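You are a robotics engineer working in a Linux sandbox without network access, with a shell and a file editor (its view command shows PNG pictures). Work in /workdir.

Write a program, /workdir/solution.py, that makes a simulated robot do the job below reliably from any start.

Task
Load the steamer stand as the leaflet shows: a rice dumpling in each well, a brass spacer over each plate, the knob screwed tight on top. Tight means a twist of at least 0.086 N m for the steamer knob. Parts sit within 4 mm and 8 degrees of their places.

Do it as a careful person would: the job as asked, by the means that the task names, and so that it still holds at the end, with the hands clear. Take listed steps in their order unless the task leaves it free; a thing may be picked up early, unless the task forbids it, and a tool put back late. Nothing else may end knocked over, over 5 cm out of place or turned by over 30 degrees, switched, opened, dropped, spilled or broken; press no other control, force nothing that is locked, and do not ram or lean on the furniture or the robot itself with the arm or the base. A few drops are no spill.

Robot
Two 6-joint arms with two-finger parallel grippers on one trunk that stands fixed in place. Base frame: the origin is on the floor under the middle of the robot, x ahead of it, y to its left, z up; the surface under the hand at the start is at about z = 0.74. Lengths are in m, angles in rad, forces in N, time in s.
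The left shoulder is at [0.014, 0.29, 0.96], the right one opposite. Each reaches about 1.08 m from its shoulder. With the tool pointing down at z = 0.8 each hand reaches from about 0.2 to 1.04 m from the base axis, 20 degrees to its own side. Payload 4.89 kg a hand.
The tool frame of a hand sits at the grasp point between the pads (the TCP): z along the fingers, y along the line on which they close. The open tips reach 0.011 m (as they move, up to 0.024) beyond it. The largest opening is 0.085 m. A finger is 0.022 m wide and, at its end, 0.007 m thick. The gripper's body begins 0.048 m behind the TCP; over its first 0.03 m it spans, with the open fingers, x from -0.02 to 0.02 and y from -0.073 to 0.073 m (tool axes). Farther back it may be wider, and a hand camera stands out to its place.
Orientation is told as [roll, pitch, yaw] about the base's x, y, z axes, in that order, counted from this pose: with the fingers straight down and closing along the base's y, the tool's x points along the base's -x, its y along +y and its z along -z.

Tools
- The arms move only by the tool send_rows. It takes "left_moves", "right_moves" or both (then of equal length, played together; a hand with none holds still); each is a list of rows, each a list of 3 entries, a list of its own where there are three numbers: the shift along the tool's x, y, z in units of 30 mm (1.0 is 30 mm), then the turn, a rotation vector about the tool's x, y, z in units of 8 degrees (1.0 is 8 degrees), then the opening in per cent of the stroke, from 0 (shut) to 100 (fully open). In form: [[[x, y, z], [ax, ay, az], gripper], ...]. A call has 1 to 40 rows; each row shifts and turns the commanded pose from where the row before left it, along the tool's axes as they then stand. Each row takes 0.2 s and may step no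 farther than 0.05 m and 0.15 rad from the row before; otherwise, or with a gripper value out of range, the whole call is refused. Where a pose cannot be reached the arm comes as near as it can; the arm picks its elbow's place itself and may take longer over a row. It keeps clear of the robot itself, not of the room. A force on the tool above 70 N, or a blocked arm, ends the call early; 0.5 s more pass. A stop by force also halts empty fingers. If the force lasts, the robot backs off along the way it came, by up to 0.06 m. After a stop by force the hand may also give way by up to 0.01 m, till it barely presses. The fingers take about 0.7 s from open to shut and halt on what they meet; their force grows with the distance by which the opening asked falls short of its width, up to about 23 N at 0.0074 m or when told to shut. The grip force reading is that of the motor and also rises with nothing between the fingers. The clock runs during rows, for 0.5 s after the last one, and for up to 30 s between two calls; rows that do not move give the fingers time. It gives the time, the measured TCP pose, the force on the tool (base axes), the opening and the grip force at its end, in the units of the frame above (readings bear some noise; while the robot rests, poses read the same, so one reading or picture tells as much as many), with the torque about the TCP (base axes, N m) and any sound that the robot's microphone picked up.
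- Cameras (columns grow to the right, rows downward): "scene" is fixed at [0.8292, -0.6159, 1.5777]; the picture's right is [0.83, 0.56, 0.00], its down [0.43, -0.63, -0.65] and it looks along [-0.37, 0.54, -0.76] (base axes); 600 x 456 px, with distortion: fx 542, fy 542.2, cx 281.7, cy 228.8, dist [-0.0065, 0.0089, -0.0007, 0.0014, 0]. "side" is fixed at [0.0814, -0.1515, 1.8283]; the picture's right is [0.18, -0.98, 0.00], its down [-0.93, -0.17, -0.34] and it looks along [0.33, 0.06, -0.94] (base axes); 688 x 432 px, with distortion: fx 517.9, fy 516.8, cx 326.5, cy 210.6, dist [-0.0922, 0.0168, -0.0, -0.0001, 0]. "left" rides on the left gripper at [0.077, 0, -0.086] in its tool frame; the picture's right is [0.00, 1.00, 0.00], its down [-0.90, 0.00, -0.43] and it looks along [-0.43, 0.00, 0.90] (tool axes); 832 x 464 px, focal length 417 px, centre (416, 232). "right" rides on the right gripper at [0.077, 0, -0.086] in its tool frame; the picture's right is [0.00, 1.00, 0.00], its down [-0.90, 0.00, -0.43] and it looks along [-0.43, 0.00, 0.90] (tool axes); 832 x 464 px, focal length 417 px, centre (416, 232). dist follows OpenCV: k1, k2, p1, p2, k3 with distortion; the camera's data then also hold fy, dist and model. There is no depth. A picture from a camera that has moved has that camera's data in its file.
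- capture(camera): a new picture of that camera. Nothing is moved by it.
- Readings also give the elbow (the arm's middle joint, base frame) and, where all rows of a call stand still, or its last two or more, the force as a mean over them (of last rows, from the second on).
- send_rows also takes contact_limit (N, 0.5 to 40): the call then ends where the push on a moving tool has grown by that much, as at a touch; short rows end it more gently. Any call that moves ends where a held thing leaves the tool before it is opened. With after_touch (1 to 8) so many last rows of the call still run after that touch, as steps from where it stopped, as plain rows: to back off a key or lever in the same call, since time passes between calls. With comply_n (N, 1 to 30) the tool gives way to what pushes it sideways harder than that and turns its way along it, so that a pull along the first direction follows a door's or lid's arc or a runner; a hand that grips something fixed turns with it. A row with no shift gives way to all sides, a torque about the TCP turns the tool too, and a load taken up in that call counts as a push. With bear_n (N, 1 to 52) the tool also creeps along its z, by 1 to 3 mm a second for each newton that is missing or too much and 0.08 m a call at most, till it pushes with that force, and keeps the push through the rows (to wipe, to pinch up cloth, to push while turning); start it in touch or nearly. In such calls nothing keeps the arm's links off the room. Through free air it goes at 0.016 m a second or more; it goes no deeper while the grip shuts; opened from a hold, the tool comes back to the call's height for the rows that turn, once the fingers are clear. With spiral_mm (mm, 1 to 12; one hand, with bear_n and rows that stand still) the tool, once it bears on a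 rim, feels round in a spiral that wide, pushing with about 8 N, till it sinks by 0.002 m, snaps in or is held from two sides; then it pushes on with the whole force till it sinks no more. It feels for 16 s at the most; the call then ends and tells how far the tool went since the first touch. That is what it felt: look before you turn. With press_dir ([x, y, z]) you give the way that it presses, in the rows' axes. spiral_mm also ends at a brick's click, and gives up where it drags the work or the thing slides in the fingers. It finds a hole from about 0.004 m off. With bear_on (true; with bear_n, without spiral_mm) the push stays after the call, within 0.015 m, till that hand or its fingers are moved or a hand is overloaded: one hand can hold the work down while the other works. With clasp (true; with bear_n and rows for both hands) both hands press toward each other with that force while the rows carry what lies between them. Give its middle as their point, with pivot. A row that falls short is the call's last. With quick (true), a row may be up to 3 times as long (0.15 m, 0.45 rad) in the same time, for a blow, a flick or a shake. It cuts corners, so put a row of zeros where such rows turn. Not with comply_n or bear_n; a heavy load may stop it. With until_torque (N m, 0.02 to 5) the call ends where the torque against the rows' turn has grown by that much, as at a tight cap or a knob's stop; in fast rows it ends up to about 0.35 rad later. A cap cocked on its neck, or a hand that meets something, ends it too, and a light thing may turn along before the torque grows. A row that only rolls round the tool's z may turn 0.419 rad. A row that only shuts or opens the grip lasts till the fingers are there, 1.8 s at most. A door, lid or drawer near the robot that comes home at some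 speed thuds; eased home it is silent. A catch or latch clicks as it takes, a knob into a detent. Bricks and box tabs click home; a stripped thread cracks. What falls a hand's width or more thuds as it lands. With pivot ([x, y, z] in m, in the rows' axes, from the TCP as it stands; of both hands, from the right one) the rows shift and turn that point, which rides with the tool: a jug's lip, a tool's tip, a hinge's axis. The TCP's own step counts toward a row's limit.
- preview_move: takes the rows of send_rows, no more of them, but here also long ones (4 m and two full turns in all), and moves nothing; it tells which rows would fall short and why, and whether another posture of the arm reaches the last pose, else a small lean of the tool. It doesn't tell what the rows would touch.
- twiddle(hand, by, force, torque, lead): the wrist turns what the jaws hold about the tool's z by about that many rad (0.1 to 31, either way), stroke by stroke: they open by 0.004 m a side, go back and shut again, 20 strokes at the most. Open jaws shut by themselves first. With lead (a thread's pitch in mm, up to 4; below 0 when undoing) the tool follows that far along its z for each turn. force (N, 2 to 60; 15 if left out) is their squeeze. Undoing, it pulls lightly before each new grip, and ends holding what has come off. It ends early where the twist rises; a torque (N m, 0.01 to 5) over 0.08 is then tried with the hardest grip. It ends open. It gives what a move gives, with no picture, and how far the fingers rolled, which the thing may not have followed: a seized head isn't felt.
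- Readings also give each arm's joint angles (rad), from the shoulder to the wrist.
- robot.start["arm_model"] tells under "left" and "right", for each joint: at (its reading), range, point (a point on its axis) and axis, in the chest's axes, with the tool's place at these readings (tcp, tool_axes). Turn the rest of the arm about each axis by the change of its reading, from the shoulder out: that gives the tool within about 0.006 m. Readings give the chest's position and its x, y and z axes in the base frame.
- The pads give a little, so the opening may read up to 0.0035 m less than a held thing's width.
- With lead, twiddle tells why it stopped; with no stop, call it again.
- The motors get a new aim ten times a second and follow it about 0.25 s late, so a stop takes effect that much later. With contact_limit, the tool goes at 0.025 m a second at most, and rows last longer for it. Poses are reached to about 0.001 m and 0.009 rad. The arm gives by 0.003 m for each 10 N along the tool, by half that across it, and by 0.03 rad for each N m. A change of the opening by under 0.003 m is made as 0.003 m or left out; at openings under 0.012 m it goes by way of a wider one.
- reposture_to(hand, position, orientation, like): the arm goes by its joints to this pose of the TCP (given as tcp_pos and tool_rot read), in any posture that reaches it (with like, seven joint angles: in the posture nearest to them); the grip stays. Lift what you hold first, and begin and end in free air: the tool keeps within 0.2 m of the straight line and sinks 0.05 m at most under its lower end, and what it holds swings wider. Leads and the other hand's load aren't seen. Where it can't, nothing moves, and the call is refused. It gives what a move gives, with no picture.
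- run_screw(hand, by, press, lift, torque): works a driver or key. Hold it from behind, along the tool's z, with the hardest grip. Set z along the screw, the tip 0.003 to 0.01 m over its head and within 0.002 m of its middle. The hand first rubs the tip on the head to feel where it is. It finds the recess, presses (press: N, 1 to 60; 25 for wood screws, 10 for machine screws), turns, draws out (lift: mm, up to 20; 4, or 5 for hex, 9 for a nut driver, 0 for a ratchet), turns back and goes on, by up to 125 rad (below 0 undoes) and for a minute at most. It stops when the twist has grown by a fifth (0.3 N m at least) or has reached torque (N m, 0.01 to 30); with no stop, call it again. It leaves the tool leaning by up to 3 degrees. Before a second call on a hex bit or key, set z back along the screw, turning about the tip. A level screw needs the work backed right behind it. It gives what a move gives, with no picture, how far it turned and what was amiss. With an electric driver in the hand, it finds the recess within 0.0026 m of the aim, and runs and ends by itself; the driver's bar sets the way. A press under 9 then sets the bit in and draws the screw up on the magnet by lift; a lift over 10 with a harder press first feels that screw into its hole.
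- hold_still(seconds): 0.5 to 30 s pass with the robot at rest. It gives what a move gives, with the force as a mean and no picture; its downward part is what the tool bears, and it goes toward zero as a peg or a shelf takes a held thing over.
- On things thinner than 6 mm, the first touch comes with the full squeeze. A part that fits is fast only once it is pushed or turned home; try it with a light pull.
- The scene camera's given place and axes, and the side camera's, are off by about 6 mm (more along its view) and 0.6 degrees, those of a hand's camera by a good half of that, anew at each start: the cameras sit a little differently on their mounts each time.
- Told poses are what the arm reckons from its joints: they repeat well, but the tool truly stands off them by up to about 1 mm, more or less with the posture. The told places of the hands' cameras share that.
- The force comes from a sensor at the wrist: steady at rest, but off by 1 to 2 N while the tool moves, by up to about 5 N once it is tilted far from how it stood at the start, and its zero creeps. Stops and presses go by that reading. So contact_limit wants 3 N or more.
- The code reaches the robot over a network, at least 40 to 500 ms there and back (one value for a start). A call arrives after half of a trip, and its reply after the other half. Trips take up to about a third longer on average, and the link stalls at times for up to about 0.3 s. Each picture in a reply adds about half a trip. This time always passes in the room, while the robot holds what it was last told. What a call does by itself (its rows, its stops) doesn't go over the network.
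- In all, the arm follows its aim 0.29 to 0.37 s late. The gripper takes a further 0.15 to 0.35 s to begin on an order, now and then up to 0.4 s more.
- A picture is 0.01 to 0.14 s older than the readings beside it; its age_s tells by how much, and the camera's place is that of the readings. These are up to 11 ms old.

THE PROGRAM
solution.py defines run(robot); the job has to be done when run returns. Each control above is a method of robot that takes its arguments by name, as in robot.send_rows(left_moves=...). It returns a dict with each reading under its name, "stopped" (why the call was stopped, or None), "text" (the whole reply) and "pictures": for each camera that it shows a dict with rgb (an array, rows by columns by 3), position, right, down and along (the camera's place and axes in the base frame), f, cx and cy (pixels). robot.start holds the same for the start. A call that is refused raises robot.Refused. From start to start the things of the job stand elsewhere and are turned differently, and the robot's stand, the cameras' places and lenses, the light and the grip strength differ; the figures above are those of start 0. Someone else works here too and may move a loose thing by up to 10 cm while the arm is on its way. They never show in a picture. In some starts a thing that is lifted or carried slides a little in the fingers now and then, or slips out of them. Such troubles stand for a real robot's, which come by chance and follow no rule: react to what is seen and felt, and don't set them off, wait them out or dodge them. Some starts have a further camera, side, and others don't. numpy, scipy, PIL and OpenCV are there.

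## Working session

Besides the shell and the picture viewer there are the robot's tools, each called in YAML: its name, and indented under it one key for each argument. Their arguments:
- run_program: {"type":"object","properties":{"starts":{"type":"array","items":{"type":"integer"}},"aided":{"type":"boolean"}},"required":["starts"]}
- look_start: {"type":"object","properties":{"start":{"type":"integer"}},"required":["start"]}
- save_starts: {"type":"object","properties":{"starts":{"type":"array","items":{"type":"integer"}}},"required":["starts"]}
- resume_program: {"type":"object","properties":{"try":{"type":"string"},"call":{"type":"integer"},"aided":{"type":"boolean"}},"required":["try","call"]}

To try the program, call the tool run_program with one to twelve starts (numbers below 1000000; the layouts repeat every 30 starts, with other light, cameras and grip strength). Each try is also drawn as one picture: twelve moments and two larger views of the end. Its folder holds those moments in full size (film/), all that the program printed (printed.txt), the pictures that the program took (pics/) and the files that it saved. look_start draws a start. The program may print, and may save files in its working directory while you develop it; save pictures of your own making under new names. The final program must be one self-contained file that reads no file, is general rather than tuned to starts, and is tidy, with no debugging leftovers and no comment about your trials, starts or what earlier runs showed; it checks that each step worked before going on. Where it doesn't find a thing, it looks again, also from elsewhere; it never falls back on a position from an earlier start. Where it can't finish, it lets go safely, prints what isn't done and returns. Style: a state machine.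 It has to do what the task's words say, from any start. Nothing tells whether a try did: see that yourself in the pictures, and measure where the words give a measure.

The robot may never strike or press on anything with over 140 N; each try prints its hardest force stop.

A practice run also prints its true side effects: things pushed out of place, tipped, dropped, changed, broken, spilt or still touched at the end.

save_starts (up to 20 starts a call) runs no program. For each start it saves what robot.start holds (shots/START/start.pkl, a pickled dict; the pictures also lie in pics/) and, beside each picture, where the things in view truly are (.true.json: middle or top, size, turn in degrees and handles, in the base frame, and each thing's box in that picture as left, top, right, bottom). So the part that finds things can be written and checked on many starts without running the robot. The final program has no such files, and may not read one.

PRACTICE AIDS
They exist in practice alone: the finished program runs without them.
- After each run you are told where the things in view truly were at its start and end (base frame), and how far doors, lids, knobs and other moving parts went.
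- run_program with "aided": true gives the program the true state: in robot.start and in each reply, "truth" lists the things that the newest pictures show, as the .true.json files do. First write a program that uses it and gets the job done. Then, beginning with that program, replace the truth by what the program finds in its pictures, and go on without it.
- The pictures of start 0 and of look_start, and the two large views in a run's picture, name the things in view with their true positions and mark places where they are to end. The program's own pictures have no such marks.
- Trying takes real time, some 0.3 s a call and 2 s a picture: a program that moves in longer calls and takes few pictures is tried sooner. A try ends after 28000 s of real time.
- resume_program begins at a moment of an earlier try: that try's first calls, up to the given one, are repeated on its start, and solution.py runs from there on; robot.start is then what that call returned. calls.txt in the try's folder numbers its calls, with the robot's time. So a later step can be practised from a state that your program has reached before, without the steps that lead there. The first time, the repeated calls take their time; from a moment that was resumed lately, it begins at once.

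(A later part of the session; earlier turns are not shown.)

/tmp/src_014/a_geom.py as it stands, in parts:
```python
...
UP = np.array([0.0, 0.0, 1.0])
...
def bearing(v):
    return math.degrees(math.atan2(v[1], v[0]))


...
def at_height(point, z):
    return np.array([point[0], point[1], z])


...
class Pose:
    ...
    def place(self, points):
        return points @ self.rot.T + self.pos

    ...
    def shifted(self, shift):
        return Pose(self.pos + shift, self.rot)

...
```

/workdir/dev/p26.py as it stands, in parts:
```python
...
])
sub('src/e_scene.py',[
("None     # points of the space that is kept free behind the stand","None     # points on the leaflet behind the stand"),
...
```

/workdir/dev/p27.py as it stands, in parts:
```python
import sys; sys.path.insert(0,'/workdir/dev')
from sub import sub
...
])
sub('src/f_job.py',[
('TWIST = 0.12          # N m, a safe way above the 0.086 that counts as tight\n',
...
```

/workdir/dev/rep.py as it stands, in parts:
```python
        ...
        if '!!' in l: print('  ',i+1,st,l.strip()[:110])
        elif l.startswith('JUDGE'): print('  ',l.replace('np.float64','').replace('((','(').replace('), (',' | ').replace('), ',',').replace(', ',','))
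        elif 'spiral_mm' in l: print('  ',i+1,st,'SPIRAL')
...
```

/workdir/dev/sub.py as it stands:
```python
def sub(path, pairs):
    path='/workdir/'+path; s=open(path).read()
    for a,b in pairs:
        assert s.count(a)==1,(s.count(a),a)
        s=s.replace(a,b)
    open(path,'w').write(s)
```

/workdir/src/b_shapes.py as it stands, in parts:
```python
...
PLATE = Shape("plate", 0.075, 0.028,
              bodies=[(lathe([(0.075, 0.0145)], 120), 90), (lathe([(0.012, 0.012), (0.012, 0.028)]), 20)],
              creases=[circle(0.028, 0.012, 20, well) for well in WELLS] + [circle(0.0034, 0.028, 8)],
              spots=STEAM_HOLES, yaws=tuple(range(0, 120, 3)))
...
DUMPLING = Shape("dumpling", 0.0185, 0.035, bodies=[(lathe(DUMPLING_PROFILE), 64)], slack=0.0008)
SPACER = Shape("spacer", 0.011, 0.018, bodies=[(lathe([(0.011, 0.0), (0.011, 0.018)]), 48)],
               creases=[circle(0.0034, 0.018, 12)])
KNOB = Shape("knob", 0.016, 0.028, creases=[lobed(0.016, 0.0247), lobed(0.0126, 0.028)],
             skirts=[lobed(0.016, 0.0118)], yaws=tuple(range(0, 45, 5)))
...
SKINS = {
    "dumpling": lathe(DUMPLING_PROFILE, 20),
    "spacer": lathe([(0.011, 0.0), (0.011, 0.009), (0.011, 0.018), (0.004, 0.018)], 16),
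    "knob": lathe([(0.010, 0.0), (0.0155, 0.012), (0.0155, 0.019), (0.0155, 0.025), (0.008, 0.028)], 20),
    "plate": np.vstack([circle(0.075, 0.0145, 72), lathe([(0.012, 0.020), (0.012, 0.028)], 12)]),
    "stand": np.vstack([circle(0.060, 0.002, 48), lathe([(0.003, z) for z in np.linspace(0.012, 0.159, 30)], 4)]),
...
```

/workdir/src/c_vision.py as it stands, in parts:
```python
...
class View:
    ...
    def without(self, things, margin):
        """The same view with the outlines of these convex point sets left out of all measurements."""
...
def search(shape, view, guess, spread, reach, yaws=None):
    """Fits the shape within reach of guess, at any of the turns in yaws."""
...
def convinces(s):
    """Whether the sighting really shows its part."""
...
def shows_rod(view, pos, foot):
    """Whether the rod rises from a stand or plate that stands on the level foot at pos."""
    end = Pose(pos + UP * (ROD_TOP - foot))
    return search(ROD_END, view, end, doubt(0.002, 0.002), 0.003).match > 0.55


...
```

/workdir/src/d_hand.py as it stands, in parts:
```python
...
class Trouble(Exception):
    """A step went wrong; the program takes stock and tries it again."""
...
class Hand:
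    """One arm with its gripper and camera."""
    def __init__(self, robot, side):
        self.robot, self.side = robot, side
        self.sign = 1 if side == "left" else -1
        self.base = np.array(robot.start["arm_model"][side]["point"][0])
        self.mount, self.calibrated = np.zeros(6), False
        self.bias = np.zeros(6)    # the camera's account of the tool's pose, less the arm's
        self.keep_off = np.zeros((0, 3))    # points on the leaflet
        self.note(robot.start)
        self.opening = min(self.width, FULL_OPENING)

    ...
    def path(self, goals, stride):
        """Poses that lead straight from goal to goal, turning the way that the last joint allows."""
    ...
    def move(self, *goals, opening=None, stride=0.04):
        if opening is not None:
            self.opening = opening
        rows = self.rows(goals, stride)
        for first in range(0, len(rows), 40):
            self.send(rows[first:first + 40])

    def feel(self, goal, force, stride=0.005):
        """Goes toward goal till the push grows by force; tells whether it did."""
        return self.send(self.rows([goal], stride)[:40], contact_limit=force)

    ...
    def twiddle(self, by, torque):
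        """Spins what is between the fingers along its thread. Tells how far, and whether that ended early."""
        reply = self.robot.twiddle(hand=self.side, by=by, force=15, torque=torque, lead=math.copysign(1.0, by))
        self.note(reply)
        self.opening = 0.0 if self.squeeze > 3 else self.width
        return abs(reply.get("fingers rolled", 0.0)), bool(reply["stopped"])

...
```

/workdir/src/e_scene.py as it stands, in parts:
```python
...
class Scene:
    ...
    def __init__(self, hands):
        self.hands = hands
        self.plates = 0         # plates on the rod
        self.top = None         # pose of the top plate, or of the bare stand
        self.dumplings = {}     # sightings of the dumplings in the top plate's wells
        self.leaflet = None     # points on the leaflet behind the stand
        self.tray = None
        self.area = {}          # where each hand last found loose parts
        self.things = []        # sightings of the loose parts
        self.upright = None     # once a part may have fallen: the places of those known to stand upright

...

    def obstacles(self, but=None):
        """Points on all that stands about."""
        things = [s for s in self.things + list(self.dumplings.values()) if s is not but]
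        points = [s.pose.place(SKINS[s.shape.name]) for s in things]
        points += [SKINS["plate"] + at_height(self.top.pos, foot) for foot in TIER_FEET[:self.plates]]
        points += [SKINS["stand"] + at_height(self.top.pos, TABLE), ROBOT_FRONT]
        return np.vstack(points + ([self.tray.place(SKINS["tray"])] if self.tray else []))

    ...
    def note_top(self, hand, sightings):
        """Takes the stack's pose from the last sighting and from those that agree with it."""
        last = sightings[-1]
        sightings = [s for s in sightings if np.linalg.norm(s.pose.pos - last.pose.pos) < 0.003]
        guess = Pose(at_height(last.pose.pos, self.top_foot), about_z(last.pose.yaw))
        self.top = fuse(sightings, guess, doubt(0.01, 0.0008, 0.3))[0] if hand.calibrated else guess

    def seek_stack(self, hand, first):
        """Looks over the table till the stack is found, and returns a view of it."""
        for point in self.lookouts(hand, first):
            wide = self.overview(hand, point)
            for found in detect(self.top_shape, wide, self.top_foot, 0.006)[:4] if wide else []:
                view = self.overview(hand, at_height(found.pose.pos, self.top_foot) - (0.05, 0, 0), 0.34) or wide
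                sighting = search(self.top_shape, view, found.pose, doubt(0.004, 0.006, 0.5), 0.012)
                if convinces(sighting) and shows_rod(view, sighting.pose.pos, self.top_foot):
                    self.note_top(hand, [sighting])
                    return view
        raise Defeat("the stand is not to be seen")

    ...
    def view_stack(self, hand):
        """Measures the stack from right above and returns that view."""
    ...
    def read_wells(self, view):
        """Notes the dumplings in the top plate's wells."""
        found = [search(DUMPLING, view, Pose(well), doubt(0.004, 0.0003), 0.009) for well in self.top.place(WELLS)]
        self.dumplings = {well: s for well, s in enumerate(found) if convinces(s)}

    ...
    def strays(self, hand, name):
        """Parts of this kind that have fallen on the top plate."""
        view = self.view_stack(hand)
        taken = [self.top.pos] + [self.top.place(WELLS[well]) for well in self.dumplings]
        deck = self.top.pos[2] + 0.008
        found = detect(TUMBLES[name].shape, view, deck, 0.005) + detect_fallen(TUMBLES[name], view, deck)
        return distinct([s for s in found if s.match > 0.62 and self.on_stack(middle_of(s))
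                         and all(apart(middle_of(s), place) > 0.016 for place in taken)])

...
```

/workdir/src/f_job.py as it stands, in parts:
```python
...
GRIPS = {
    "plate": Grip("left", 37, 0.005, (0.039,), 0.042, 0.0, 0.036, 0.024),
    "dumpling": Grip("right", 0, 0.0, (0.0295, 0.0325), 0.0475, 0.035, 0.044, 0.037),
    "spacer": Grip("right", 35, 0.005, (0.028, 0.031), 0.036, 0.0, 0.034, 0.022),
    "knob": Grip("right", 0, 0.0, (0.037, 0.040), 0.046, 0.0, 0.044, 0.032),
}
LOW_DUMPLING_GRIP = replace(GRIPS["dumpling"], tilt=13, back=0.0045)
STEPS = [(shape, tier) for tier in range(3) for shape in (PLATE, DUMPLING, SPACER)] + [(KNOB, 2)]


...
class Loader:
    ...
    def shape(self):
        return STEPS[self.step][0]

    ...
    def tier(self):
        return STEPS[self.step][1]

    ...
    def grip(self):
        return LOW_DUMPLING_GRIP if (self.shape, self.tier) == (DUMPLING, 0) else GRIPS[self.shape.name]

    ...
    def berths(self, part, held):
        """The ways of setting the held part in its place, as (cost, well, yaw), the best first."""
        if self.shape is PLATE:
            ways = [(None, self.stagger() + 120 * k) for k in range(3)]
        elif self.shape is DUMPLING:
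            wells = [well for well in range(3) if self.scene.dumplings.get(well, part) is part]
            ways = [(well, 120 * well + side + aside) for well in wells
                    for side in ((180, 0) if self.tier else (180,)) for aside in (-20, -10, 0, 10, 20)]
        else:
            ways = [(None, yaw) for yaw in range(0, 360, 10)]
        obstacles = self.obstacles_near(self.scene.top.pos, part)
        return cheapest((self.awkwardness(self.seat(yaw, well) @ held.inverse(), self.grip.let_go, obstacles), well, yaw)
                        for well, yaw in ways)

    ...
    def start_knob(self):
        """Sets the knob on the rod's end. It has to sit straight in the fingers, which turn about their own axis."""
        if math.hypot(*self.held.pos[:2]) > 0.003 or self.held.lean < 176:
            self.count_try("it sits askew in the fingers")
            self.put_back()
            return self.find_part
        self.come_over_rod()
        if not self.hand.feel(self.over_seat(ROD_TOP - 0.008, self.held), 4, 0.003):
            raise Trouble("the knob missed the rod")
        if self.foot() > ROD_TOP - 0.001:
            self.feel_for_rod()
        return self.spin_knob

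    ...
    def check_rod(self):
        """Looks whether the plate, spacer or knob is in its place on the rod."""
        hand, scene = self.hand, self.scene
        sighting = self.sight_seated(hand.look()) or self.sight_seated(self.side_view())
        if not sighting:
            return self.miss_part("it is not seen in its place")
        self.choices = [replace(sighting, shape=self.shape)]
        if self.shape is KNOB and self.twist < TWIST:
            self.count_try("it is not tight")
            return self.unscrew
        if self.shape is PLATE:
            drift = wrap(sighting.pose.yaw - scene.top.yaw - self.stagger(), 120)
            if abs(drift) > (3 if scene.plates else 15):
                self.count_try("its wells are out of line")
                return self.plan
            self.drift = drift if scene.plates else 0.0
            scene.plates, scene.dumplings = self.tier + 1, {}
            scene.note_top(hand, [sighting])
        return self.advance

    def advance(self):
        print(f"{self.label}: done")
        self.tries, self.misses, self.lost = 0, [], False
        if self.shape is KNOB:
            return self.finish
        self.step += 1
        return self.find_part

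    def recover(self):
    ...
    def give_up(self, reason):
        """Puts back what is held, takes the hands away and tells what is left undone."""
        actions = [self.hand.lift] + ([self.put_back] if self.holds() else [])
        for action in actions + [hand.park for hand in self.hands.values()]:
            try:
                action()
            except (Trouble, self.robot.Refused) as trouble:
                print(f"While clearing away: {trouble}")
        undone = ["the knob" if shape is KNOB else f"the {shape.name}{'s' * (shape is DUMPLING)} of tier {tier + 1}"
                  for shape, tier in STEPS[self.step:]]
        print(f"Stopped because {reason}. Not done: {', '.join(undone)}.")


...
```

```bash
cd /workdir; cp solution.py dev/sol_dev_keep.py; cat > solution.py <<'E'
import numpy as np
def run(robot):
    def rep(tag, r=None):
        T = robot.capture(camera="right").get("truth") or []
        print(tag, r and (r['right_tcp_pos'], r['right_force'], r['right_torque'], r.get('heard'), r['stopped']))
        print('   ', [(t['name'][-5:], t['centre'], t['tilt'], t['yaw']) for t in T if t['centre'][2] > 0.85 or 'stand' in t['name']])
    rep('start')
    for i in range(4):
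        r = robot.twiddle(hand='right', by=10, force=15, torque=0.09, lead=1.0)
        rep(f'tw{i}', r)
    for _ in range(3): robot.hold_still(seconds=0.5)
    r = robot.send_rows(right_moves=[[[0,0,0],[0,0,0],0]]); rep('grip', r)
    r = robot.send_rows(right_moves=[[[0,0,0],[0,0,0],0]]*5, bear_n=12, bear_on=True); rep('bear', r)
    for i in range(4):
        r = robot.send_rows(right_moves=[[[0,0,0],[0,0,0.15],0]]*2, bear_n=12, bear_on=True); rep('turn', r)
    r = robot.send_rows(right_moves=[[[0,0,0],[0,0,0],52]]); rep('open', r)
E
```

```text
(no output)
```

resume_program:
  try: "035_start21"
  call: 580
  aided: true

```text
start 21: the program ran to its end; ended at 1149 s after 26 calls; force stops 0; side effects: none; picture: runs/036_start21/film.png
truly, at the start (base frame, m): steamer stand middle [0.374, 0.057, 0.819], turned 126.0 degrees; steamer plate middle [0.31, 0.422, 0.762], turned -94.0 degrees; rice dumpling middle [0.37, -0.103, 0.761], turned 90.0 degrees; rice dumpling middle [0.37, -0.175, 0.761], turned 127.0 degrees; rice dumpling middle [0.37, -0.247, 0.761], turned 164.0 degrees; brass spacer middle [0.292, -0.091, 0.753], turned 90.0 degrees; steamer plate middle [0.298, 0.252, 0.762], turned -74.0 degrees; rice dumpling middle [0.431, -0.075, 0.761], turned 158.0 degrees; rice dumpling middle [0.433, -0.181, 0.761], turned 115.0 degrees; rice dumpling middle [0.439, -0.247, 0.761], turned 164.0 degrees; brass spacer middle [0.292, -0.145, 0.753], turned 90.0 degrees; steamer plate middle [0.504, 0.415, 0.762], turned -177.0 degrees; rice dumpling middle [0.535, -0.102, 0.761], turned 80.0 degrees; rice dumpling middle [0.508, -0.175, 0.761], turned 127.0 degrees; rice dumpling middle [0.508, -0.247, 0.761], turned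 164.0 degrees; brass spacer middle [0.279, -0.192, 0.753], turned -67.0 degrees
truly, at the end (base frame, m): steamer stand middle [0.374, 0.056, 0.819], turned 126.0 degrees; steamer plate middle [0.374, 0.055, 0.858], turned 126.0 degrees; rice dumpling middle [0.339, 0.031, 0.772], turned 104.0 degrees; rice dumpling middle [0.413, 0.04, 0.864], turned 104.0 degrees; rice dumpling middle [0.409, 0.08, 0.818], turned -161.0 degrees; brass spacer middle [0.374, 0.055, 0.789], turned 29.0 degrees; steamer plate middle [0.374, 0.056, 0.812], turned -176.0 degrees; rice dumpling middle [0.343, 0.035, 0.865], turned 116.0 degrees; rice dumpling middle [0.336, 0.074, 0.818], turned 100.0 degrees; rice dumpling middle [0.373, 0.099, 0.772], turned 93.0 degrees; brass spacer middle [0.374, 0.056, 0.835], turned -175.0 degrees; steamer plate middle [0.375, 0.055, 0.766], turned 124.0 degrees; rice dumpling middle [0.369, 0.098, 0.864], turned 154.0 degrees; rice dumpling middle [0.414, 0.036, 0.772], turned -128.0 degrees; rice dumpling middle [0.378, 0.013, 0.818], turned -125.0 degrees; brass spacer middle [0.374, 0.055, 0.881], turned 100.0 degrees
 0.881], 0, 100.0)]
grip ([0.3741, 0.0545, 0.9306], [-0.1, -0.1, 0.4], [0.02, -0.03, -0.02], None, None)
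    [('stand', [0.374, 0.055, 0.819], 0, 126.0), ('plate', [0.373, 0.055, 0.858], 0, 127.0), ('pling', [0.413, 0.04, 0.864], 2, 104.0), ('pling', [0.343, 0.034, 0.865], 11, 116.0), ('pling', [0.368, 0.098, 0.864], 0, 155.0), ('pacer', [0.373, 0.055, 0.881], 0, 100.0)]
bear ([0.3741, 0.0546, 0.9305], [-2.0, -2.1, 12.1], [-0.05, 0.03, -0.02], None, None)
    [('stand', [0.374, 0.055, 0.819], 0, 126.0), ('plate', [0.373, 0.055, 0.858], 0, 127.0), ('pling', [0.413, 0.04, 0.864], 2, 104.0), ('pling', [0.343, 0.034, 0.865], 11, 116.0), ('pling', [0.368, 0.098, 0.864], 0, 155.0), ('pacer', [0.374, 0.055, 0.881], 0, 100.0)]
turn ([0.3741, 0.0546, 0.9305], [-2.3, -1.9, 12.1], [-0.07, -0.02, 0.11], None, None)
    [('stand', [0.374, 0.056, 0.819], 0, 126.0), ('plate', [0.373, 0.055, 0.858], 0, 126.0), ('pling', [0.413, 0.04, 0.864], 2, 104.0), ('pling', [0.343, 0.034, 0.865], 11, 116.0), ('pling', [0.369, 0.098, 0.864], 0, 155.0), ('pacer', [0.374, 0.055, 0.881], 0, 100.0)]
turn ([0.3742, 0.0547, 0.9305], [-2.6, -1.7, 11.9], [-0.08, -0.03, 0.13], None, None)
    [('stand', [0.374, 0.056, 0.819], 0, 126.0), ('plate', [0.374, 0.055, 0.858], 0, 126.0), ('pling', [0.413, 0.04, 0.864], 2, 104.0), ('pling', [0.343, 0.034, 0.865], 11, 116.0), ('pling', [0.369, 0.098, 0.864], 0, 155.0), ('pacer', [0.374, 0.055, 0.881], 0, 100.0)]
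turn ([0.3743, 0.0548, 0.9304], [-2.4, -1.7, 11.4], [-0.07, 0.02, 0.16], None, None)
    [('stand', [0.374, 0.056, 0.819], 0, 126.0), ('plate', [0.374, 0.055, 0.858], 0, 126.0), ('pling', [0.413, 0.04, 0.864], 2, 104.0), ('pling', [0.343, 0.034, 0.865], 10, 116.0), ('pling', [0.369, 0.098, 0.864], 0, 154.0), ('pacer', [0.374, 0.055, 0.881], 0, 100.0)]
turn ([0.3744, 0.0548, 0.9304], [-2.1, -1.6, 12.1], [-0.1, 0.06, 0.15], None, None)
    [('stand', [0.374, 0.056, 0.819], 0, 126.0), ('plate', [0.374, 0.055, 0.858], 0, 126.0), ('pling', [0.413, 0.04, 0.864], 2, 104.0), ('pling', [0.343, 0.035, 0.865], 10, 116.0), ('pling', [0.369, 0.098, 0.864], 0, 154.0), ('pacer', [0.374, 0.055, 0.881], 0, 100.0)]
open ([0.3743, 0.0548, 0.9253], [-0.3, -0.3, 0.2], [0.04, -0.06, -0.02], None, None)
    [('stand', [0.374, 0.056, 0.819], 0, 126.0), ('plate', [0.374, 0.055, 0.858], 0, 126.0), ('pling', [0.413, 0.04, 0.864], 2, 104.0), ('pling', [0.343, 0.035, 0.865], 11, 116.0), ('pling', [0.369, 0.098, 0.864], 0, 154.0), ('pacer', [0.374, 0.055, 0.881], 0, 100.0)]
```

```bash
cd /workdir; cat runs/036_start21/printed.txt | head -14 | cut -c1-330
```

```text
start None
    [('stand', [0.374, 0.055, 0.819], 0, 126.0), ('plate', [0.374, 0.055, 0.858], 0, 126.0), ('pling', [0.414, 0.04, 0.864], 3, 104.0), ('pling', [0.344, 0.034, 0.865], 11, 117.0), ('pling', [0.369, 0.098, 0.864], 0, 155.0), ('pacer', [0.374, 0.055, 0.881], 0, 100.0)]
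tw0 ([0.3739, 0.0545, 0.9332], [-0.2, 0.5, 0.6], [-0.06, -0.02, -0.01], None, None)
    [('stand', [0.374, 0.055, 0.819], 0, 126.0), ('plate', [0.374, 0.055, 0.858], 0, 126.0), ('pling', [0.413, 0.04, 0.864], 3, 104.0), ('pling', [0.344, 0.034, 0.865], 11, 116.0), ('pling', [0.369, 0.098, 0.864], 0, 155.0), ('pacer', [0.374, 0.055, 0.881], 0, 100.0)]
tw1 ([0.3739, 0.0546, 0.9321], [-0.5, 0.2, 0.3], [-0.03, -0.07, -0.01], None, None)
    [('stand', [0.374, 0.055, 0.819], 0, 126.0), ('plate', [0.373, 0.055, 0.858], 0, 127.0), ('pling', [0.413, 0.04, 0.864], 3, 104.0), ('pling', [0.343, 0.034, 0.865], 11, 116.0), ('pling', [0.368, 0.097, 0.864], 0, 155.0), ('pacer', [0.374, 0.055, 0.881], 0, 101.0)]
tw2 ([0.3737, 0.0545, 0.931], [-0.3, -0.4, 0.4], [0.05, -0.04, -0.02], None, None)
    [('stand', [0.374, 0.055, 0.819], 0, 126.0), ('plate', [0.373, 0.055, 0.858], 0, 127.0), ('pling', [0.413, 0.04, 0.864], 2, 104.0), ('pling', [0.343, 0.034, 0.865], 11, 116.0), ('pling', [0.368, 0.098, 0.864], 0, 155.0), ('pacer', [0.373, 0.055, 0.881], 0, 101.0)]
tw3 ([0.3741, 0.0545, 0.9305], [-0.1, 0.2, 0.4], [-0.03, -0.03, -0.03], None, 'the twist at the wrist rose to the torque asked for')
    [('stand', [0.374, 0.055, 0.819], 0, 126.0), ('plate', [0.373, 0.055, 0.858], 0, 127.0), ('pling', [0.413, 0.04, 0.864], 2, 104.0), ('pling', [0.343, 0.034, 0.865], 11, 116.0), ('pling', [0.368, 0.098, 0.864], 0, 155.0), ('pacer', [0.373, 0.055, 0.881], 0, 100.0)]
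grip ([0.3741, 0.0545, 0.9306], [-0.1, -0.1, 0.4], [0.02, -0.03, -0.02], None, None)
    [('stand', [0.374, 0.055, 0.819], 0, 126.0), ('plate', [0.373, 0.055, 0.858], 0, 127.0), ('pling', [0.413, 0.04, 0.864], 2, 104.0), ('pling', [0.343, 0.034, 0.865], 11, 116.0), ('pling', [0.368, 0.098, 0.864], 0, 155.0), ('pacer', [0.373, 0.055, 0.881], 0, 100.0)]
bear ([0.3741, 0.0546, 0.9305], [-2.0, -2.1, 12.1], [-0.05, 0.03, -0.02], None, None)
    [('stand', [0.374, 0.055, 0.819], 0, 126.0), ('plate', [0.373, 0.055, 0.858], 0, 127.0), ('pling', [0.413, 0.04, 0.864], 2, 104.0), ('pling', [0.343, 0.034, 0.865], 11, 116.0), ('pling', [0.368, 0.098, 0.864], 0, 155.0), ('pacer', [0.374, 0.055, 0.881], 0, 100.0)]
```

```bash
cd /workdir; cat > solution.py <<'E'
import numpy as np
def run(robot):
    def rep(tag, r=None):
        T = robot.capture(camera="right").get("truth") or []
        print(tag, r and (r['right_tcp_pos'], r['right_force'], r['right_torque'], r.get('heard'), r['stopped'] and r['stopped'][:20]))
        print('   ', [(t['name'][-5:], t['centre'], t['tilt']) for t in T if t['centre'][2] > 0.85 and 'pacer' not in t['name'] or 'stand' in t['name']])
    rep('start')
    for i in range(6):
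        r = robot.send_rows(right_moves=[[[0,0,0.002/0.03],[0,0,0],0]], contact_limit=4)
        rep(f'd{i}', r)
        if r['stopped']: break
E
grep -n "start_knob" -A4 runs/03[245]*/log.txt | grep "contact_limit\|spiral" | cut -c1-175 | sed 's/runs.//; s/log.txt-[0-9]*- *//'
```

```text
032_start0/#537 t=785.6 r [448.6  25.1 932.4] w=28.5 g=22.8 Fz=1.4 contact_limit=4 {'stopped': "stopped in row 5 (right hand): TOUCH; the commanded pose n
032_start6/#546 t=781.3 r [461.4  59.6 933.6] w=30.0 g=44.0 Fz=-0.4 contact_limit=4 {'stopped': "stopped in row 5 (right hand): TOUCH; the commanded pose 
032_start7/#529 t=850.6 r [451.5  35.  933.4] w=30.2 g=19.5 Fz=1.0 contact_limit=4 {'stopped': "stopped in row 5 (right hand): TOUCH; the commanded pose n
034_start12/#530 t=793.3 r [485.   55.9 934. ] w=28.9 g=28.9 Fz=0.8 contact_limit=4 {'stopped': "stopped in row 5 (right hand): TOUCH; the commanded pose 
034_start14/#451 t=612.9 r [416.9  50.8 933.5] w=29.2 g=37.1 Fz=-0.3 contact_limit=4 {'stopped': "stopped in row 4 (right hand): TOUCH; the commanded pose
034_start15/#490 t=736.3 r [413.7  73.9 934.1] w=30.0 g=43.2 Fz=2.5 contact_limit=4 {'stopped': "stopped in row 5 (right hand): TOUCH; the commanded pose 
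034_start16/#482 t=691.1 r [563.9  87.  933.2] w=30.8 g=32.1 Fz=0.6 contact_limit=4 {'stopped': "stopped in row 5 (right hand): TOUCH; the commanded pose 
034_start17/#505 t=717.0 r [427.4  98.4 933.1] w=28.8 g=33.5 Fz=-3.6 contact_limit=4 {'stopped': "stopped in row 5 (right hand): TOUCH; the commanded pose
034_start8/#713 t=1107.6 r [385.3 145.5 933.8] w=30.4 g=40.8 Fz=1.5 contact_limit=4 {'stopped': "stopped in row 5 (right hand): TOUCH; the commanded pose
035_start18/#468 t=637.8 r [486.7  -6.4 933. ] w=28.8 g=24.9 Fz=0.9 contact_limit=4 {'stopped': "stopped in row 5 (right hand): TOUCH; the commanded pose 
035_start19/#480 t=811.3 r [457.7 145.1 934.1] w=30.8 g=28.6 Fz=0.7 contact_limit=4 {'stopped': "stopped in row 5 (right hand): TOUCH; the commanded pose 
035_start20/#558 t=821.4 r [456.1   1.1 933.3] w=28.8 g=45.0 Fz=1.1 contact_limit=4 {'stopped': "stopped in row 5 (right hand): TOUCH; the commanded pose 
035_start21/#580 t=950.5 r [374.2  54.9 933.9] w=29.9 g=20.9 Fz=1.1 contact_limit=4 {'stopped': "stopped in row 5 (right hand): TOUCH; the commanded pose 
035_start22/#496 t=880.4 r [454.8  44.8 932.5] w=30.4 g=31.0 Fz=1.1 contact_limit=4 {'stopped': "stopped in row 5 (right hand): TOUCH; the commanded pose 
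035_start24/#458 t=738.9 r [522.8  99.9 933.3] w=28.8 g=37.8 Fz=-0.4 contact_limit=4 {'stopped': "stopped in row 5 (right hand): TOUCH; the commanded pose
```

resume_program:
  try: "035_start21"
  call: 579
  aided: true

```text
start 21: the program ran to its end; ended at 955 s after 9 calls; force stops 0; side effects: steamer knob is still touched; picture: runs/037_start21/film.png
truly, at the start (base frame, m): steamer stand middle [0.374, 0.057, 0.819], turned 126.0 degrees; steamer plate middle [0.31, 0.422, 0.762], turned -94.0 degrees; rice dumpling middle [0.37, -0.103, 0.761], turned 90.0 degrees; rice dumpling middle [0.37, -0.175, 0.761], turned 127.0 degrees; rice dumpling middle [0.37, -0.247, 0.761], turned 164.0 degrees; brass spacer middle [0.292, -0.091, 0.753], turned 90.0 degrees; steamer plate middle [0.298, 0.252, 0.762], turned -74.0 degrees; rice dumpling middle [0.431, -0.075, 0.761], turned 158.0 degrees; rice dumpling middle [0.433, -0.181, 0.761], turned 115.0 degrees; rice dumpling middle [0.439, -0.247, 0.761], turned 164.0 degrees; brass spacer middle [0.292, -0.145, 0.753], turned 90.0 degrees; steamer plate middle [0.504, 0.415, 0.762], turned -177.0 degrees; rice dumpling middle [0.535, -0.102, 0.761], turned 80.0 degrees; rice dumpling middle [0.508, -0.175, 0.761], turned 127.0 degrees; rice dumpling middle [0.508, -0.247, 0.761], turned 164.0 degrees; brass spacer middle [0.279, -0.192, 0.753], turned -67.0 degrees
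truly, at the end (base frame, m): steamer stand middle [0.374, 0.055, 0.819], turned 126.0 degrees; steamer plate middle [0.374, 0.055, 0.858], turned 126.0 degrees; rice dumpling middle [0.339, 0.031, 0.772], turned 104.0 degrees; rice dumpling middle [0.413, 0.037, 0.864], turned 109.0 degrees; rice dumpling middle [0.409, 0.08, 0.818], turned -161.0 degrees; brass spacer middle [0.373, 0.055, 0.789], turned 29.0 degrees; steamer plate middle [0.374, 0.056, 0.812], turned -175.0 degrees; rice dumpling middle [0.34, 0.03, 0.864], turned 117.0 degrees; rice dumpling middle [0.335, 0.073, 0.818], turned 99.0 degrees; rice dumpling middle [0.373, 0.1, 0.773], turned 93.0 degrees; brass spacer middle [0.374, 0.055, 0.835], turned -175.0 degrees; steamer plate middle [0.375, 0.055, 0.766], turned 124.0 degrees; rice dumpling middle [0.37, 0.097, 0.864], turned 156.0 degrees; rice dumpling middle [0.415, 0.036, 0.772], turned -128.0 degrees; rice dumpling middle [0.379, 0.013, 0.818], turned -123.0 degrees; brass spacer middle [0.374, 0.056, 0.881], turned -170.0 degrees
start None
    [('stand', [0.374, 0.055, 0.819], 0), ('plate', [0.374, 0.055, 0.858], 0), ('pling', [0.413, 0.037, 0.864], 0), ('pling', [0.34, 0.03, 0.864], 0), ('pling', [0.37, 0.097, 0.864], 0)]
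d0 ([0.3747, 0.0551, 0.9396], [-0.2, 0.3, 0.5], [-0.04, -0.03, 0.01], None, None)
    [('stand', [0.374, 0.055, 0.819], 0), ('plate', [0.374, 0.055, 0.858], 0), ('pling', [0.413, 0.037, 0.864], 0), ('pling', [0.34, 0.03, 0.864], 0), ('pling', [0.37, 0.097, 0.864], 0)]
d1 ([0.3746, 0.055, 0.9375], [-0.3, 0.0, 0.6], [0.01, -0.04, 0.01], None, None)
    [('stand', [0.374, 0.055, 0.819], 0), ('plate', [0.374, 0.055, 0.858], 0), ('pling', [0.413, 0.037, 0.864], 0), ('pling', [0.34, 0.03, 0.864], 0), ('pling', [0.37, 0.097, 0.864], 0)]
d2 ([0.3746, 0.0552, 0.9355], [-0.7, 1.3, 0.6], [0.03, -0.08, 0.0], None, None)
    [('stand', [0.374, 0.055, 0.819], 0), ('plate', [0.374, 0.055, 0.858], 0), ('pling', [0.413, 0.037, 0.864], 0), ('pling', [0.34, 0.03, 0.864], 0), ('pling', [0.37, 0.097, 0.864], 0)]
d3 ([0.3742, 0.0548, 0.9341], [-2.3, -1.1, 0.1], [-0.05, -0.08, -0.01], None, 'stopped in row 1 (ri')
    [('stand', [0.374, 0.055, 0.819], 0), ('plate', [0.374, 0.055, 0.858], 0), ('pling', [0.413, 0.037, 0.864], 0), ('pling', [0.34, 0.03, 0.864], 0), ('pling', [0.37, 0.097, 0.864], 0)]
```

```bash
cd /workdir; cat src/a_geom.py src/b_shapes.py src/c_vision.py src/d_hand.py > solution.py; cat >> solution.py <<'E'

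def run(robot):
    robot.start['arm_model'] = robot.start.get('arm_model') or {s: {'point': [[0.06, 0.42 * k, 0]]} for s, k in (('left', 1), ('right', -1))}
    h = Hand(robot, 'right'); h.opening = 0.0
    def state():
        T = robot.capture(camera="right").get("truth") or []
        return {round(bearing(np.array(t['centre']) - (0.374, 0.055, 0)) / 30): np.array(t['centre']) for t in T if t['centre'][2] > 0.85 and 'dump' in t['name']}
    def moved(a, b): return [round(1000 * np.linalg.norm(a[k] - b[k]), 1) for k in a if k in b]
    top = h.pose; rng = np.random.default_rng(1); out = []
    for i in range(14):
        stride = (0.003, 0.001)[i % 2]
        if i % 2 == 0: off = np.append(rng.uniform(-0.001, 0.001, 2), 0) * (i > 0)
        try:
            h.move(top.shifted(off), stride=0.005)
            a = state()
            t = h.feel(top.shifted(off - 0.013 * UP), 4, stride); z = h.pose.pos[2]
            b = state()
            h.move(h.pose.shifted(0.0005 * UP)) if False else None
            ang, st = h.twiddle(-3, 0.3)
            held = h.opening == 0
            c = state()
            out.append(f"{stride*1000:.0f} off={np.round(off[:2]*1000,1)} touch={t} z={z*1000:.1f} {moved(a, b)} undo {ang:.1f} held={held} {moved(b, c)}")
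            if not held: break
            h.move(Pose(at_height(h.pose.pos, top.pos[2]), h.pose.rot), stride=0.003)
            top = Pose(top.pos, h.pose.rot)
        except Exception as e:
            out.append(repr(e)); break
    print('\n'.join(out).replace('np.float64', ''))
E
grep -n "def shows_rod" -A14 src/c_vision.py; grep -n "KNOB\b\|SKINS" src/b_shapes.py | head -20; cat dev/rep.py
```

```text
336:def shows_rod(view, pos, foot):
337-    """Whether the rod rises from a stand or plate that stands on the level foot at pos."""
338-    end = Pose(pos + UP * (ROD_TOP - foot))
339-    return search(ROD_END, view, end, doubt(0.002, 0.002), 0.003).match > 0.55
340-
341-
342-def detect(shape, view, z, play=0.003):
343-    """All the convincing sightings of an upright shape whose foot is within about play of the level z."""
344-    plate = len(shape.spots) > 0
345-    spread = doubt(0.004, play, 5 if plate else 0.2)
346-    found = [search(shape, view, pose, spread, 0.004 if plate else 0.002)
347-             for pose in scan(PLATE_RIM if plate else shape, view, Pose(UP * z), 5 if plate else 20)]
348-    found = [s for s in found if convinces(s) and s.shown > 0.55 and (s.spots >= 6 or not plate)]
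349-    return sorted(found, key=lambda s: -s.match)
350-
84:KNOB = Shape("knob", 0.016, 0.028, creases=[lobed(0.016, 0.0247), lobed(0.0126, 0.028)],
104:SKINS = {
128:        lowest = ((SKINS[self.shape.name] - UP * self.waist) @ rot[2]).min()
import sys,re,glob
for r in sorted(glob.glob(f'/workdir/runs/{sys.argv[1]}*')):
    try: L=open(r+'/log.txt').read().split('\n')
    except Exception: continue
    print('==',r.split('/')[-1], [l for l in L if re.match(r'\w+ \[',l)][-1])
    st=''
    for i,l in enumerate(L):
        if re.match(r'\w+ \[',l): st=re.sub(r' cpu.*','',l)
        if '!!' in l: print('  ',i+1,st,l.strip()[:110])
        elif l.startswith('JUDGE'): print('  ',l.replace('np.float64','').replace('((','(').replace('), (',' | ').replace('), ',',').replace(', ',','))
        elif 'spiral_mm' in l: print('  ',i+1,st,'SPIRAL')
        elif 'attitude' in l: print('  ',i+1,l.strip()[:120])
        elif re.match(r'follow_stand|reposition|draw_stand',l): print('  ',i+1,st)
        elif 'held [' in l:
            m=re.search(r'moved \[([^\]]*)\] \[([^\]]*)\]',l); d=[abs(float(x)) for x in m[1].split()]; a=[abs(float(x)) for x in m[2].split()]
            if max(d)>2.5 or max(a)>4: print('  ',i+1,st,l.strip()[:130])
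```

resume_program:
  try: "035_start21"
  call: 579
  aided: true

```text
start 21: the program ran to its end; ended at 1129 s after 98 calls; force stops 0; side effects: none; picture: runs/038_start21/film.png
truly, at the start (base frame, m): steamer stand middle [0.374, 0.057, 0.819], turned 126.0 degrees; steamer plate middle [0.31, 0.422, 0.762], turned -94.0 degrees; rice dumpling middle [0.37, -0.103, 0.761], turned 90.0 degrees; rice dumpling middle [0.37, -0.175, 0.761], turned 127.0 degrees; rice dumpling middle [0.37, -0.247, 0.761], turned 164.0 degrees; brass spacer middle [0.292, -0.091, 0.753], turned 90.0 degrees; steamer plate middle [0.298, 0.252, 0.762], turned -74.0 degrees; rice dumpling middle [0.431, -0.075, 0.761], turned 158.0 degrees; rice dumpling middle [0.433, -0.181, 0.761], turned 115.0 degrees; rice dumpling middle [0.439, -0.247, 0.761], turned 164.0 degrees; brass spacer middle [0.292, -0.145, 0.753], turned 90.0 degrees; steamer plate middle [0.504, 0.415, 0.762], turned -177.0 degrees; rice dumpling middle [0.535, -0.102, 0.761], turned 80.0 degrees; rice dumpling middle [0.508, -0.175, 0.761], turned 127.0 degrees; rice dumpling middle [0.508, -0.247, 0.761], turned 164.0 degrees; brass spacer middle [0.279, -0.192, 0.753], turned -67.0 degrees
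truly, at the end (base frame, m): steamer stand middle [0.369, 0.056, 0.819], turned -31.0 degrees; steamer plate middle [0.369, 0.056, 0.858], turned -34.0 degrees; rice dumpling middle [0.394, 0.09, 0.772], turned -66.0 degrees; rice dumpling middle [0.326, 0.058, 0.864], turned -55.0 degrees; rice dumpling middle [0.344, 0.021, 0.818], turned 36.0 degrees; steamer plate middle [0.369, 0.056, 0.812], turned 24.0 degrees; rice dumpling middle [0.393, 0.09, 0.865], turned -37.0 degrees; steamer plate middle [0.369, 0.056, 0.766], turned -35.0 degrees; rice dumpling middle [0.387, 0.017, 0.864], turned -6.0 degrees; rice dumpling middle [0.327, 0.059, 0.772], turned 64.0 degrees; rice dumpling middle [0.351, 0.095, 0.818], turned 75.0 degrees; brass spacer middle [0.369, 0.056, 0.881], turned -6.0 degrees; steamer knob middle [0.62, 0.147, 0.754], turned 143.0 degrees; dumpling tray middle [0.4, -0.175, 0.746], turned -90.0 degrees; steamer plate board middle [0.386, 0.332, 0.744], turned -94.0 degrees; blue napkin middle [0.592, 0.619, 0.754], its own corners [[0.614, 0.65, 0.741], [0.667, 0.598, 0.742], [0.64, 0.567, 0.749], [0.5, 0.701, 0.741]], 33% lying open
3 off=[0. 0.] touch=True z=934.1 [(2.2), (1.4), (0.0)] undo 3.0 held=True []
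1 off=[0. 0.] touch=True z=934.7 [(0.0), (0.0), (1.4)] undo 3.0 held=True []
3 off=[-0.7  0.9] touch=True z=939.3 [(0.0), (0.0), (0.0)] undo 0.7 held=True [(0.0), (1.0), (0.0)]
1 off=[-0.7  0.9] touch=False z=929.0 [(0.0), (0.0), (0.0)] undo 0.0 held=True [(0.0), (0.0), (0.0)]
3 off=[-0.4 -0.2] touch=False z=929.4 [(0.0), (0.0), (0.0)] undo 0.0 held=True [(0.0), (0.0), (0.0)]
1 off=[-0.4 -0.2] touch=False z=929.3 [(0.0), (0.0), (0.0)] undo 0.0 held=True [(0.0), (0.0), (0.0)]
3 off=[ 0.7 -0.2] touch=False z=929.9 [(0.0), (0.0), (0.0)] undo 0.0 held=True [(0.0), (0.0), (0.0)]
1 off=[ 0.7 -0.2] touch=False z=929.2 [(0.0), (0.0), (0.0)] undo 0.0 held=True [(0.0), (0.0), (0.0)]
3 off=[ 0.1 -0.9] touch=False z=928.9 [(0.0), (0.0), (0.0)] undo 0.0 held=True [(0.0), (0.0), (0.0)]
1 off=[ 0.1 -0.9] touch=False z=929.7 [(0.0), (0.0), (0.0)] undo 0.0 held=True [(0.0), (0.0), (0.0)]
3 off=[0.5 0.1] touch=False z=928.8 [(0.0), (0.0), (0.0)] undo 0.0 held=True [(0.0), (0.0), (0.0)]
1 off=[0.5 0.1] touch=False z=929.9 [(0.0), (0.0), (0.0)] undo 0.0 held=True [(0.0), (0.0), (0.0)]
3 off=[-0.3  0.6] touch=False z=929.3 [(0.0), (0.0), (0.0)] undo 0.0 held=True [(0.0), (0.0), (0.0)]
1 off=[-0.3  0.6] touch=False z=928.2 [(0.0), (0.0), (0.0)] undo 0.0 held=True [(0.0), (0.0), (0.0)]
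```

```bash
cd /workdir; cat > /tmp/e.py <<'E'
import sys; sys.path.insert(0,'/workdir/dev')
from sub import sub
sub('src/e_scene.py',[
("""        self.leaflet = None     # points""","""        self.on_rod = {}        # poses of the spacer and the knob over the top plate
        self.leaflet = None     # points"""),
("""        points = [s.pose.place(SKINS[s.shape.name]) for s in things]
""","""        points = [s.pose.place(SKINS[s.shape.name]) for s in things] + self.over_top()
"""),
("""    def obstacles(self, but=None):""","""    def over_top(self):
        \"\"\"Points on each part that sits on the rod over the top plate.\"\"\"
        return [SKINS[name] + at_height(self.top.pos, foot) for name, foot in self.on_rod.items()]

    def obstacles(self, but=None):"""),
("        self.on_rod = {}        # poses of the spacer and the knob over the top plate","        self.on_rod = {}        # the levels of the spacer and the knob over the top plate"),
("""        found = [search(DUMPLING, view, Pose(well)""","""        view = view.without(self.over_top(), 3)
        found = [search(DUMPLING, view, Pose(well)"""),
("""                if convinces(sighting) and shows_rod(view, sighting.pose.pos, self.top_foot):""",
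"""                if convinces(sighting) and (self.plates == 3 or shows_rod(view, sighting.pose.pos, self.top_foot)):"""),
("""        view = self.view_stack(hand)
        taken =""","""        view = self.view_stack(hand).without(self.over_top(), 3)
        taken ="""),
])
sub('src/f_job.py',[
("""STEPS = [(shape, tier) for tier in range(3) for shape in (PLATE, DUMPLING, SPACER)] + [(KNOB, 2)]
""","""

class Step(NamedTuple):
    label: str
    shape: Shape
    tier: int


def tier_steps(tier):
    \"\"\"Work on the rod may shake the dumplings, so their step comes once more after it.\"\"\"
    return [Step(f"plate {tier + 1}", PLATE, tier), Step(f"dumplings on plate {tier + 1}", DUMPLING, tier),
            Step(f"spacer {tier + 1}", SPACER, tier), Step(f"check of plate {tier + 1}", DUMPLING, tier)]


STEPS = [*tier_steps(0), *tier_steps(1), *tier_steps(2), Step("knob", KNOB, 2), Step("last check", DUMPLING, 2)]
"""),
("return STEPS[self.step][0]","return STEPS[self.step].shape"),
("return STEPS[self.step][1]","return STEPS[self.step].tier"),
("""        return "knob" if self.shape is KNOB else f"{self.shape.name} of tier {self.tier + 1}\"""","        return STEPS[self.step].label"),
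("""        return LOW_DUMPLING_GRIP if (self.shape, self.tier) == (DUMPLING, 0) else GRIPS[self.shape.name]""",
"""        cramped = self.tier == 0 or "knob" in self.scene.on_rod
        return SLANTED_DUMPLING_GRIP if self.shape is DUMPLING and cramped else GRIPS[self.shape.name]"""),
("LOW_DUMPLING_GRIP = replace(GRIPS[\"dumpling\"], tilt=13, back=0.0045)","SLANTED_DUMPLING_GRIP = replace(GRIPS[\"dumpling\"], tilt=13, back=0.0045)    # beside the long rod, or the knob"),
("for side in ((180, 0) if self.tier else (180,))","for side in ((180,) if self.grip.tilt else (180, 0))"),
("self.held), 4, 0.003):\n            raise Trouble(\"the knob missed the rod\")","self.held), 4, 0.001):\n            raise Trouble(\"the knob missed the rod\")"),
("""            scene.plates, scene.dumplings = self.tier + 1, {}
            scene.note_top(hand, [sighting])
""","""            scene.plates, scene.dumplings, scene.on_rod = self.tier + 1, {}, {}
            scene.note_top(hand, [sighting])
        else:
            scene.on_rod[self.shape.name] = sighting.pose.pos[2]
"""),
("""        if self.shape is KNOB:
            return self.finish
        self.step += 1
        return self.find_part
""","""        if self.step == len(STEPS) - 1:
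            return self.finish
        self.step += 1
        return self.check_wells if self.shape is DUMPLING and self.scene.dumplings else self.find_part
"""),
("""        undone = ["the knob" if shape is KNOB else f"the {shape.name}{'s' * (shape is DUMPLING)} of tier {tier + 1}"
                  for shape, tier in STEPS[self.step:]]
        print(f"Stopped because {reason}. Not done: {', '.join(undone)}.")""",
"""        print(f"Stopped because {reason}. Not done: {', '.join(step.label for step in STEPS[self.step:])}.")"""),
])
E
python3 /tmp/e.py; head -30 src/a_geom.py; sed -n 60,135p src/b_shapes.py; grep -n "def without" -A16 src/c_vision.py; cat dev/build.sh
```

```text
"""Loads a steamer stand: three plates with a dumpling in each well, a spacer over each plate, the knob on top.

The left hand fetches the plates and the right hand everything else. Parts are found by fitting their
outlines to pictures of the hand cameras. Lengths are in metres; yaw and tilt are in degrees.
"""
import copy
import math
from dataclasses import dataclass, field, replace
from functools import cached_property

import cv2
import numpy as np
from scipy.spatial.transform import Rotation

TABLE = 0.740
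UP = np.array([0.0, 0.0, 1.0])


# ---------------------------------------------------------------- geometry

def unit(v):
    return v / (np.linalg.norm(v, axis=-1, keepdims=True) + 1e-12)


def turn(vector):
    return Rotation.from_rotvec(vector).as_matrix()


def turn_of(matrix):
    return Rotation.from_matrix(matrix).as_rotvec()
            line = hull[side] + ((marks - run[side]) / np.diff(run)[side])[:, None] * sides[side]
            shown = np.ones(count, bool)
            for cover in [cv2.convexHull(flatten(b)) for b, _ in self.bodies if self.merged and b is not body]:
                shown &= [cv2.pointPolygonTest(cover, point, False) < 0 for point in flatten(line).tolist()]
            points.append(line[shown])
            ways.append(sides[side][shown])
        return np.vstack(points), unit(np.vstack(ways))


WELL_OFFSET = 0.0425
WELLS = np.array([WELL_OFFSET * heading(120 * k) + 0.0025 * UP for k in range(3)])
STEAM_HOLES = np.array([radius * heading(60 + 120 * k + side) + 0.012 * UP for k in range(3) for radius, side in
                        [(0.044, 0), (0.054, -7), (0.054, 7), (0.063, -13), (0.063, 0), (0.063, 13)]])
DUMPLING_PROFILE = [(0.011, 0.0), (0.0158, 0.003), (0.018, 0.0065), (0.0193, 0.0105), (0.0193, 0.0155),
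                    (0.0183, 0.0195), (0.016, 0.0235), (0.0122, 0.0275), (0.001, 0.036)]

PLATE = Shape("plate", 0.075, 0.028,
              bodies=[(lathe([(0.075, 0.0145)], 120), 90), (lathe([(0.012, 0.012), (0.012, 0.028)]), 20)],
              creases=[circle(0.028, 0.012, 20, well) for well in WELLS] + [circle(0.0034, 0.028, 8)],
              spots=STEAM_HOLES, yaws=tuple(range(0, 120, 3)))
PLATE_RIM = Shape("plate", 0.075, 0.028, bodies=PLATE.bodies[:1])
DUMPLING = Shape("dumpling", 0.0185, 0.035, bodies=[(lathe(DUMPLING_PROFILE), 64)], slack=0.0008)
SPACER = Shape("spacer", 0.011, 0.018, bodies=[(lathe([(0.011, 0.0), (0.011, 0.018)]), 48)],
               creases=[circle(0.0034, 0.018, 12)])
KNOB = Shape("knob", 0.016, 0.028, creases=[lobed(0.016, 0.0247), lobed(0.0126, 0.028)],
             skirts=[lobed(0.016, 0.0118)], yaws=tuple(range(0, 45, 5)))
TRAY_FLOOR = TABLE + 0.004
BOARD_TOP = TABLE + 0.008
LEAF_SIDES = np.array([0.1985, 0.219])
TRAY = Shape("tray", 0.19, 0.0125, creases=[frame((-0.1905, 0.1115), (-0.1205, 0.1205), 0.0125)])
LEAFLET_FOOT = Shape("leaflet", 0.2, 0.0, creases=[np.outer(np.arange(-0.07, 0.12, 0.004), (0, 1, 0))])

ROD_TOP = TABLE + 0.159
TIER_FEET = [TABLE + 0.012 + 0.046 * tier for tier in range(3)]
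KNOB_SEAT = TABLE + 0.150
STAND = Shape("stand", 0.060, 0.159,
              bodies=[(lathe([(0.060, 0.001)], 96), 80), (lathe([(0.0127, 0.004), (0.0127, 0.012)]), 16),
                      (lathe([(0.003, 0.012), (0.003, 0.158)], 24), 50)])
PLATES_ON_ROD = [Shape("plate", 0.075, 0.028, creases=PLATE.creases[:3], spots=STEAM_HOLES, yaws=PLATE.yaws,
                       bodies=PLATE.bodies + [(lathe([(0.003, 0.046), (0.003, ROD_TOP - foot - 0.001)], 24), 30)])
                 for foot in TIER_FEET]
ROD_END = Shape("rod", 0.003, 0.0, bodies=[(lathe([(0.003, -0.025), (0.003, -0.001)], 24), 24)], slack=0.0012)

# The parts' surfaces as points, which the hands keep clear of.
SKINS = {
    "dumpling": lathe(DUMPLING_PROFILE, 20),
    "spacer": lathe([(0.011, 0.0), (0.011, 0.009), (0.011, 0.018), (0.004, 0.018)], 16),
    "knob": lathe([(0.010, 0.0), (0.0155, 0.012), (0.0155, 0.019), (0.0155, 0.025), (0.008, 0.028)], 20),
    "plate": np.vstack([circle(0.075, 0.0145, 72), lathe([(0.012, 0.020), (0.012, 0.028)], 12)]),
    "stand": np.vstack([circle(0.060, 0.002, 48), lathe([(0.003, z) for z in np.linspace(0.012, 0.159, 30)], 4)]),
    "tray": np.vstack([frame((-0.1905 - out, 0.1115 + out), (-0.1205 - out, 0.1205 + out), z)
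                       for out, z in ((0.003, 0.011), (0.0, 0.0125), (-0.002, 0.011), (-0.004, 0.006))]),
    "leaflet": np.array([[0.45 * z, y, z] for y in np.arange(-0.22, 0.35, 0.02) for z in np.arange(0, 0.31, 0.02)]),
}


@dataclass
class Tumble:
    """How a kind of part lies after a fall."""
    shape: Shape      # what it shows from any side
    waist: float      # the height at which it is thickest
    leans: tuple      # the leans at which it comes to rest

    def middle(self, pose):
        return pose.place(UP * self.waist)

    def rest(self, point, rot):
        """The pose in which the part lies on the level of point, with its waist right over it."""
        lowest = ((SKINS[self.shape.name] - UP * self.waist) @ rot[2]).min()
        return Pose(point - UP * lowest - rot[:, 2] * self.waist, rot)

    def rests(self, point):
        return [self.rest(point, about_z(yaw) @ about_y(lean))
                for lean in self.leans for yaw in range(0, 360, 20 if lean % 180 else 360)]


33:    def without(self, things, margin):
34-        """The same view with the outlines of these convex point sets left out of all measurements."""
35-        view = copy.copy(self)
36-        view.clear = self.clear.copy()
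37-        for points in things:
38-            hull = cv2.convexHull(np.round(np.clip(self.project(points), -4000, 4000)).astype(np.int32))
39-            cv2.fillConvexPoly(view.clear, hull, 0)
40-            cv2.polylines(view.clear, [hull], True, 0, 2 * margin)
41-        return view
42-
43-    def index(self, pixels):
44-        """Flat indices of pixels; those outside the picture land on its hidden border."""
45-        rows, columns = self.clear.shape
46-        return (np.clip(pixels[..., 1] + 0.5, 0, rows - 1).astype(np.int32) * columns
47-                + np.clip(pixels[..., 0] + 0.5, 0, columns - 1).astype(np.int32))
48-
49-    def sees(self, pixels):
#!/bin/bash
cd /workdir; cat src/*.py > solution.py
if [ "$1" != clean ]; then
echo "_STATES='find_stand find_part plan pick carry aim follow_stand thread set_dumpling start_knob spin_knob tighten unscrew check_wells check_rod recover finish calibrate seek_stack reposition turn_plate draw_stand survey_leaflet confirm inspect strays give_up'.split()" >> solution.py
cat dev/debug.py >> solution.py; [ -n "$1" ] && echo "$1" >> solution.py; fi
python3 -c "import ast;ast.parse(open('/workdir/solution.py').read())" && wc -l solution.py
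```

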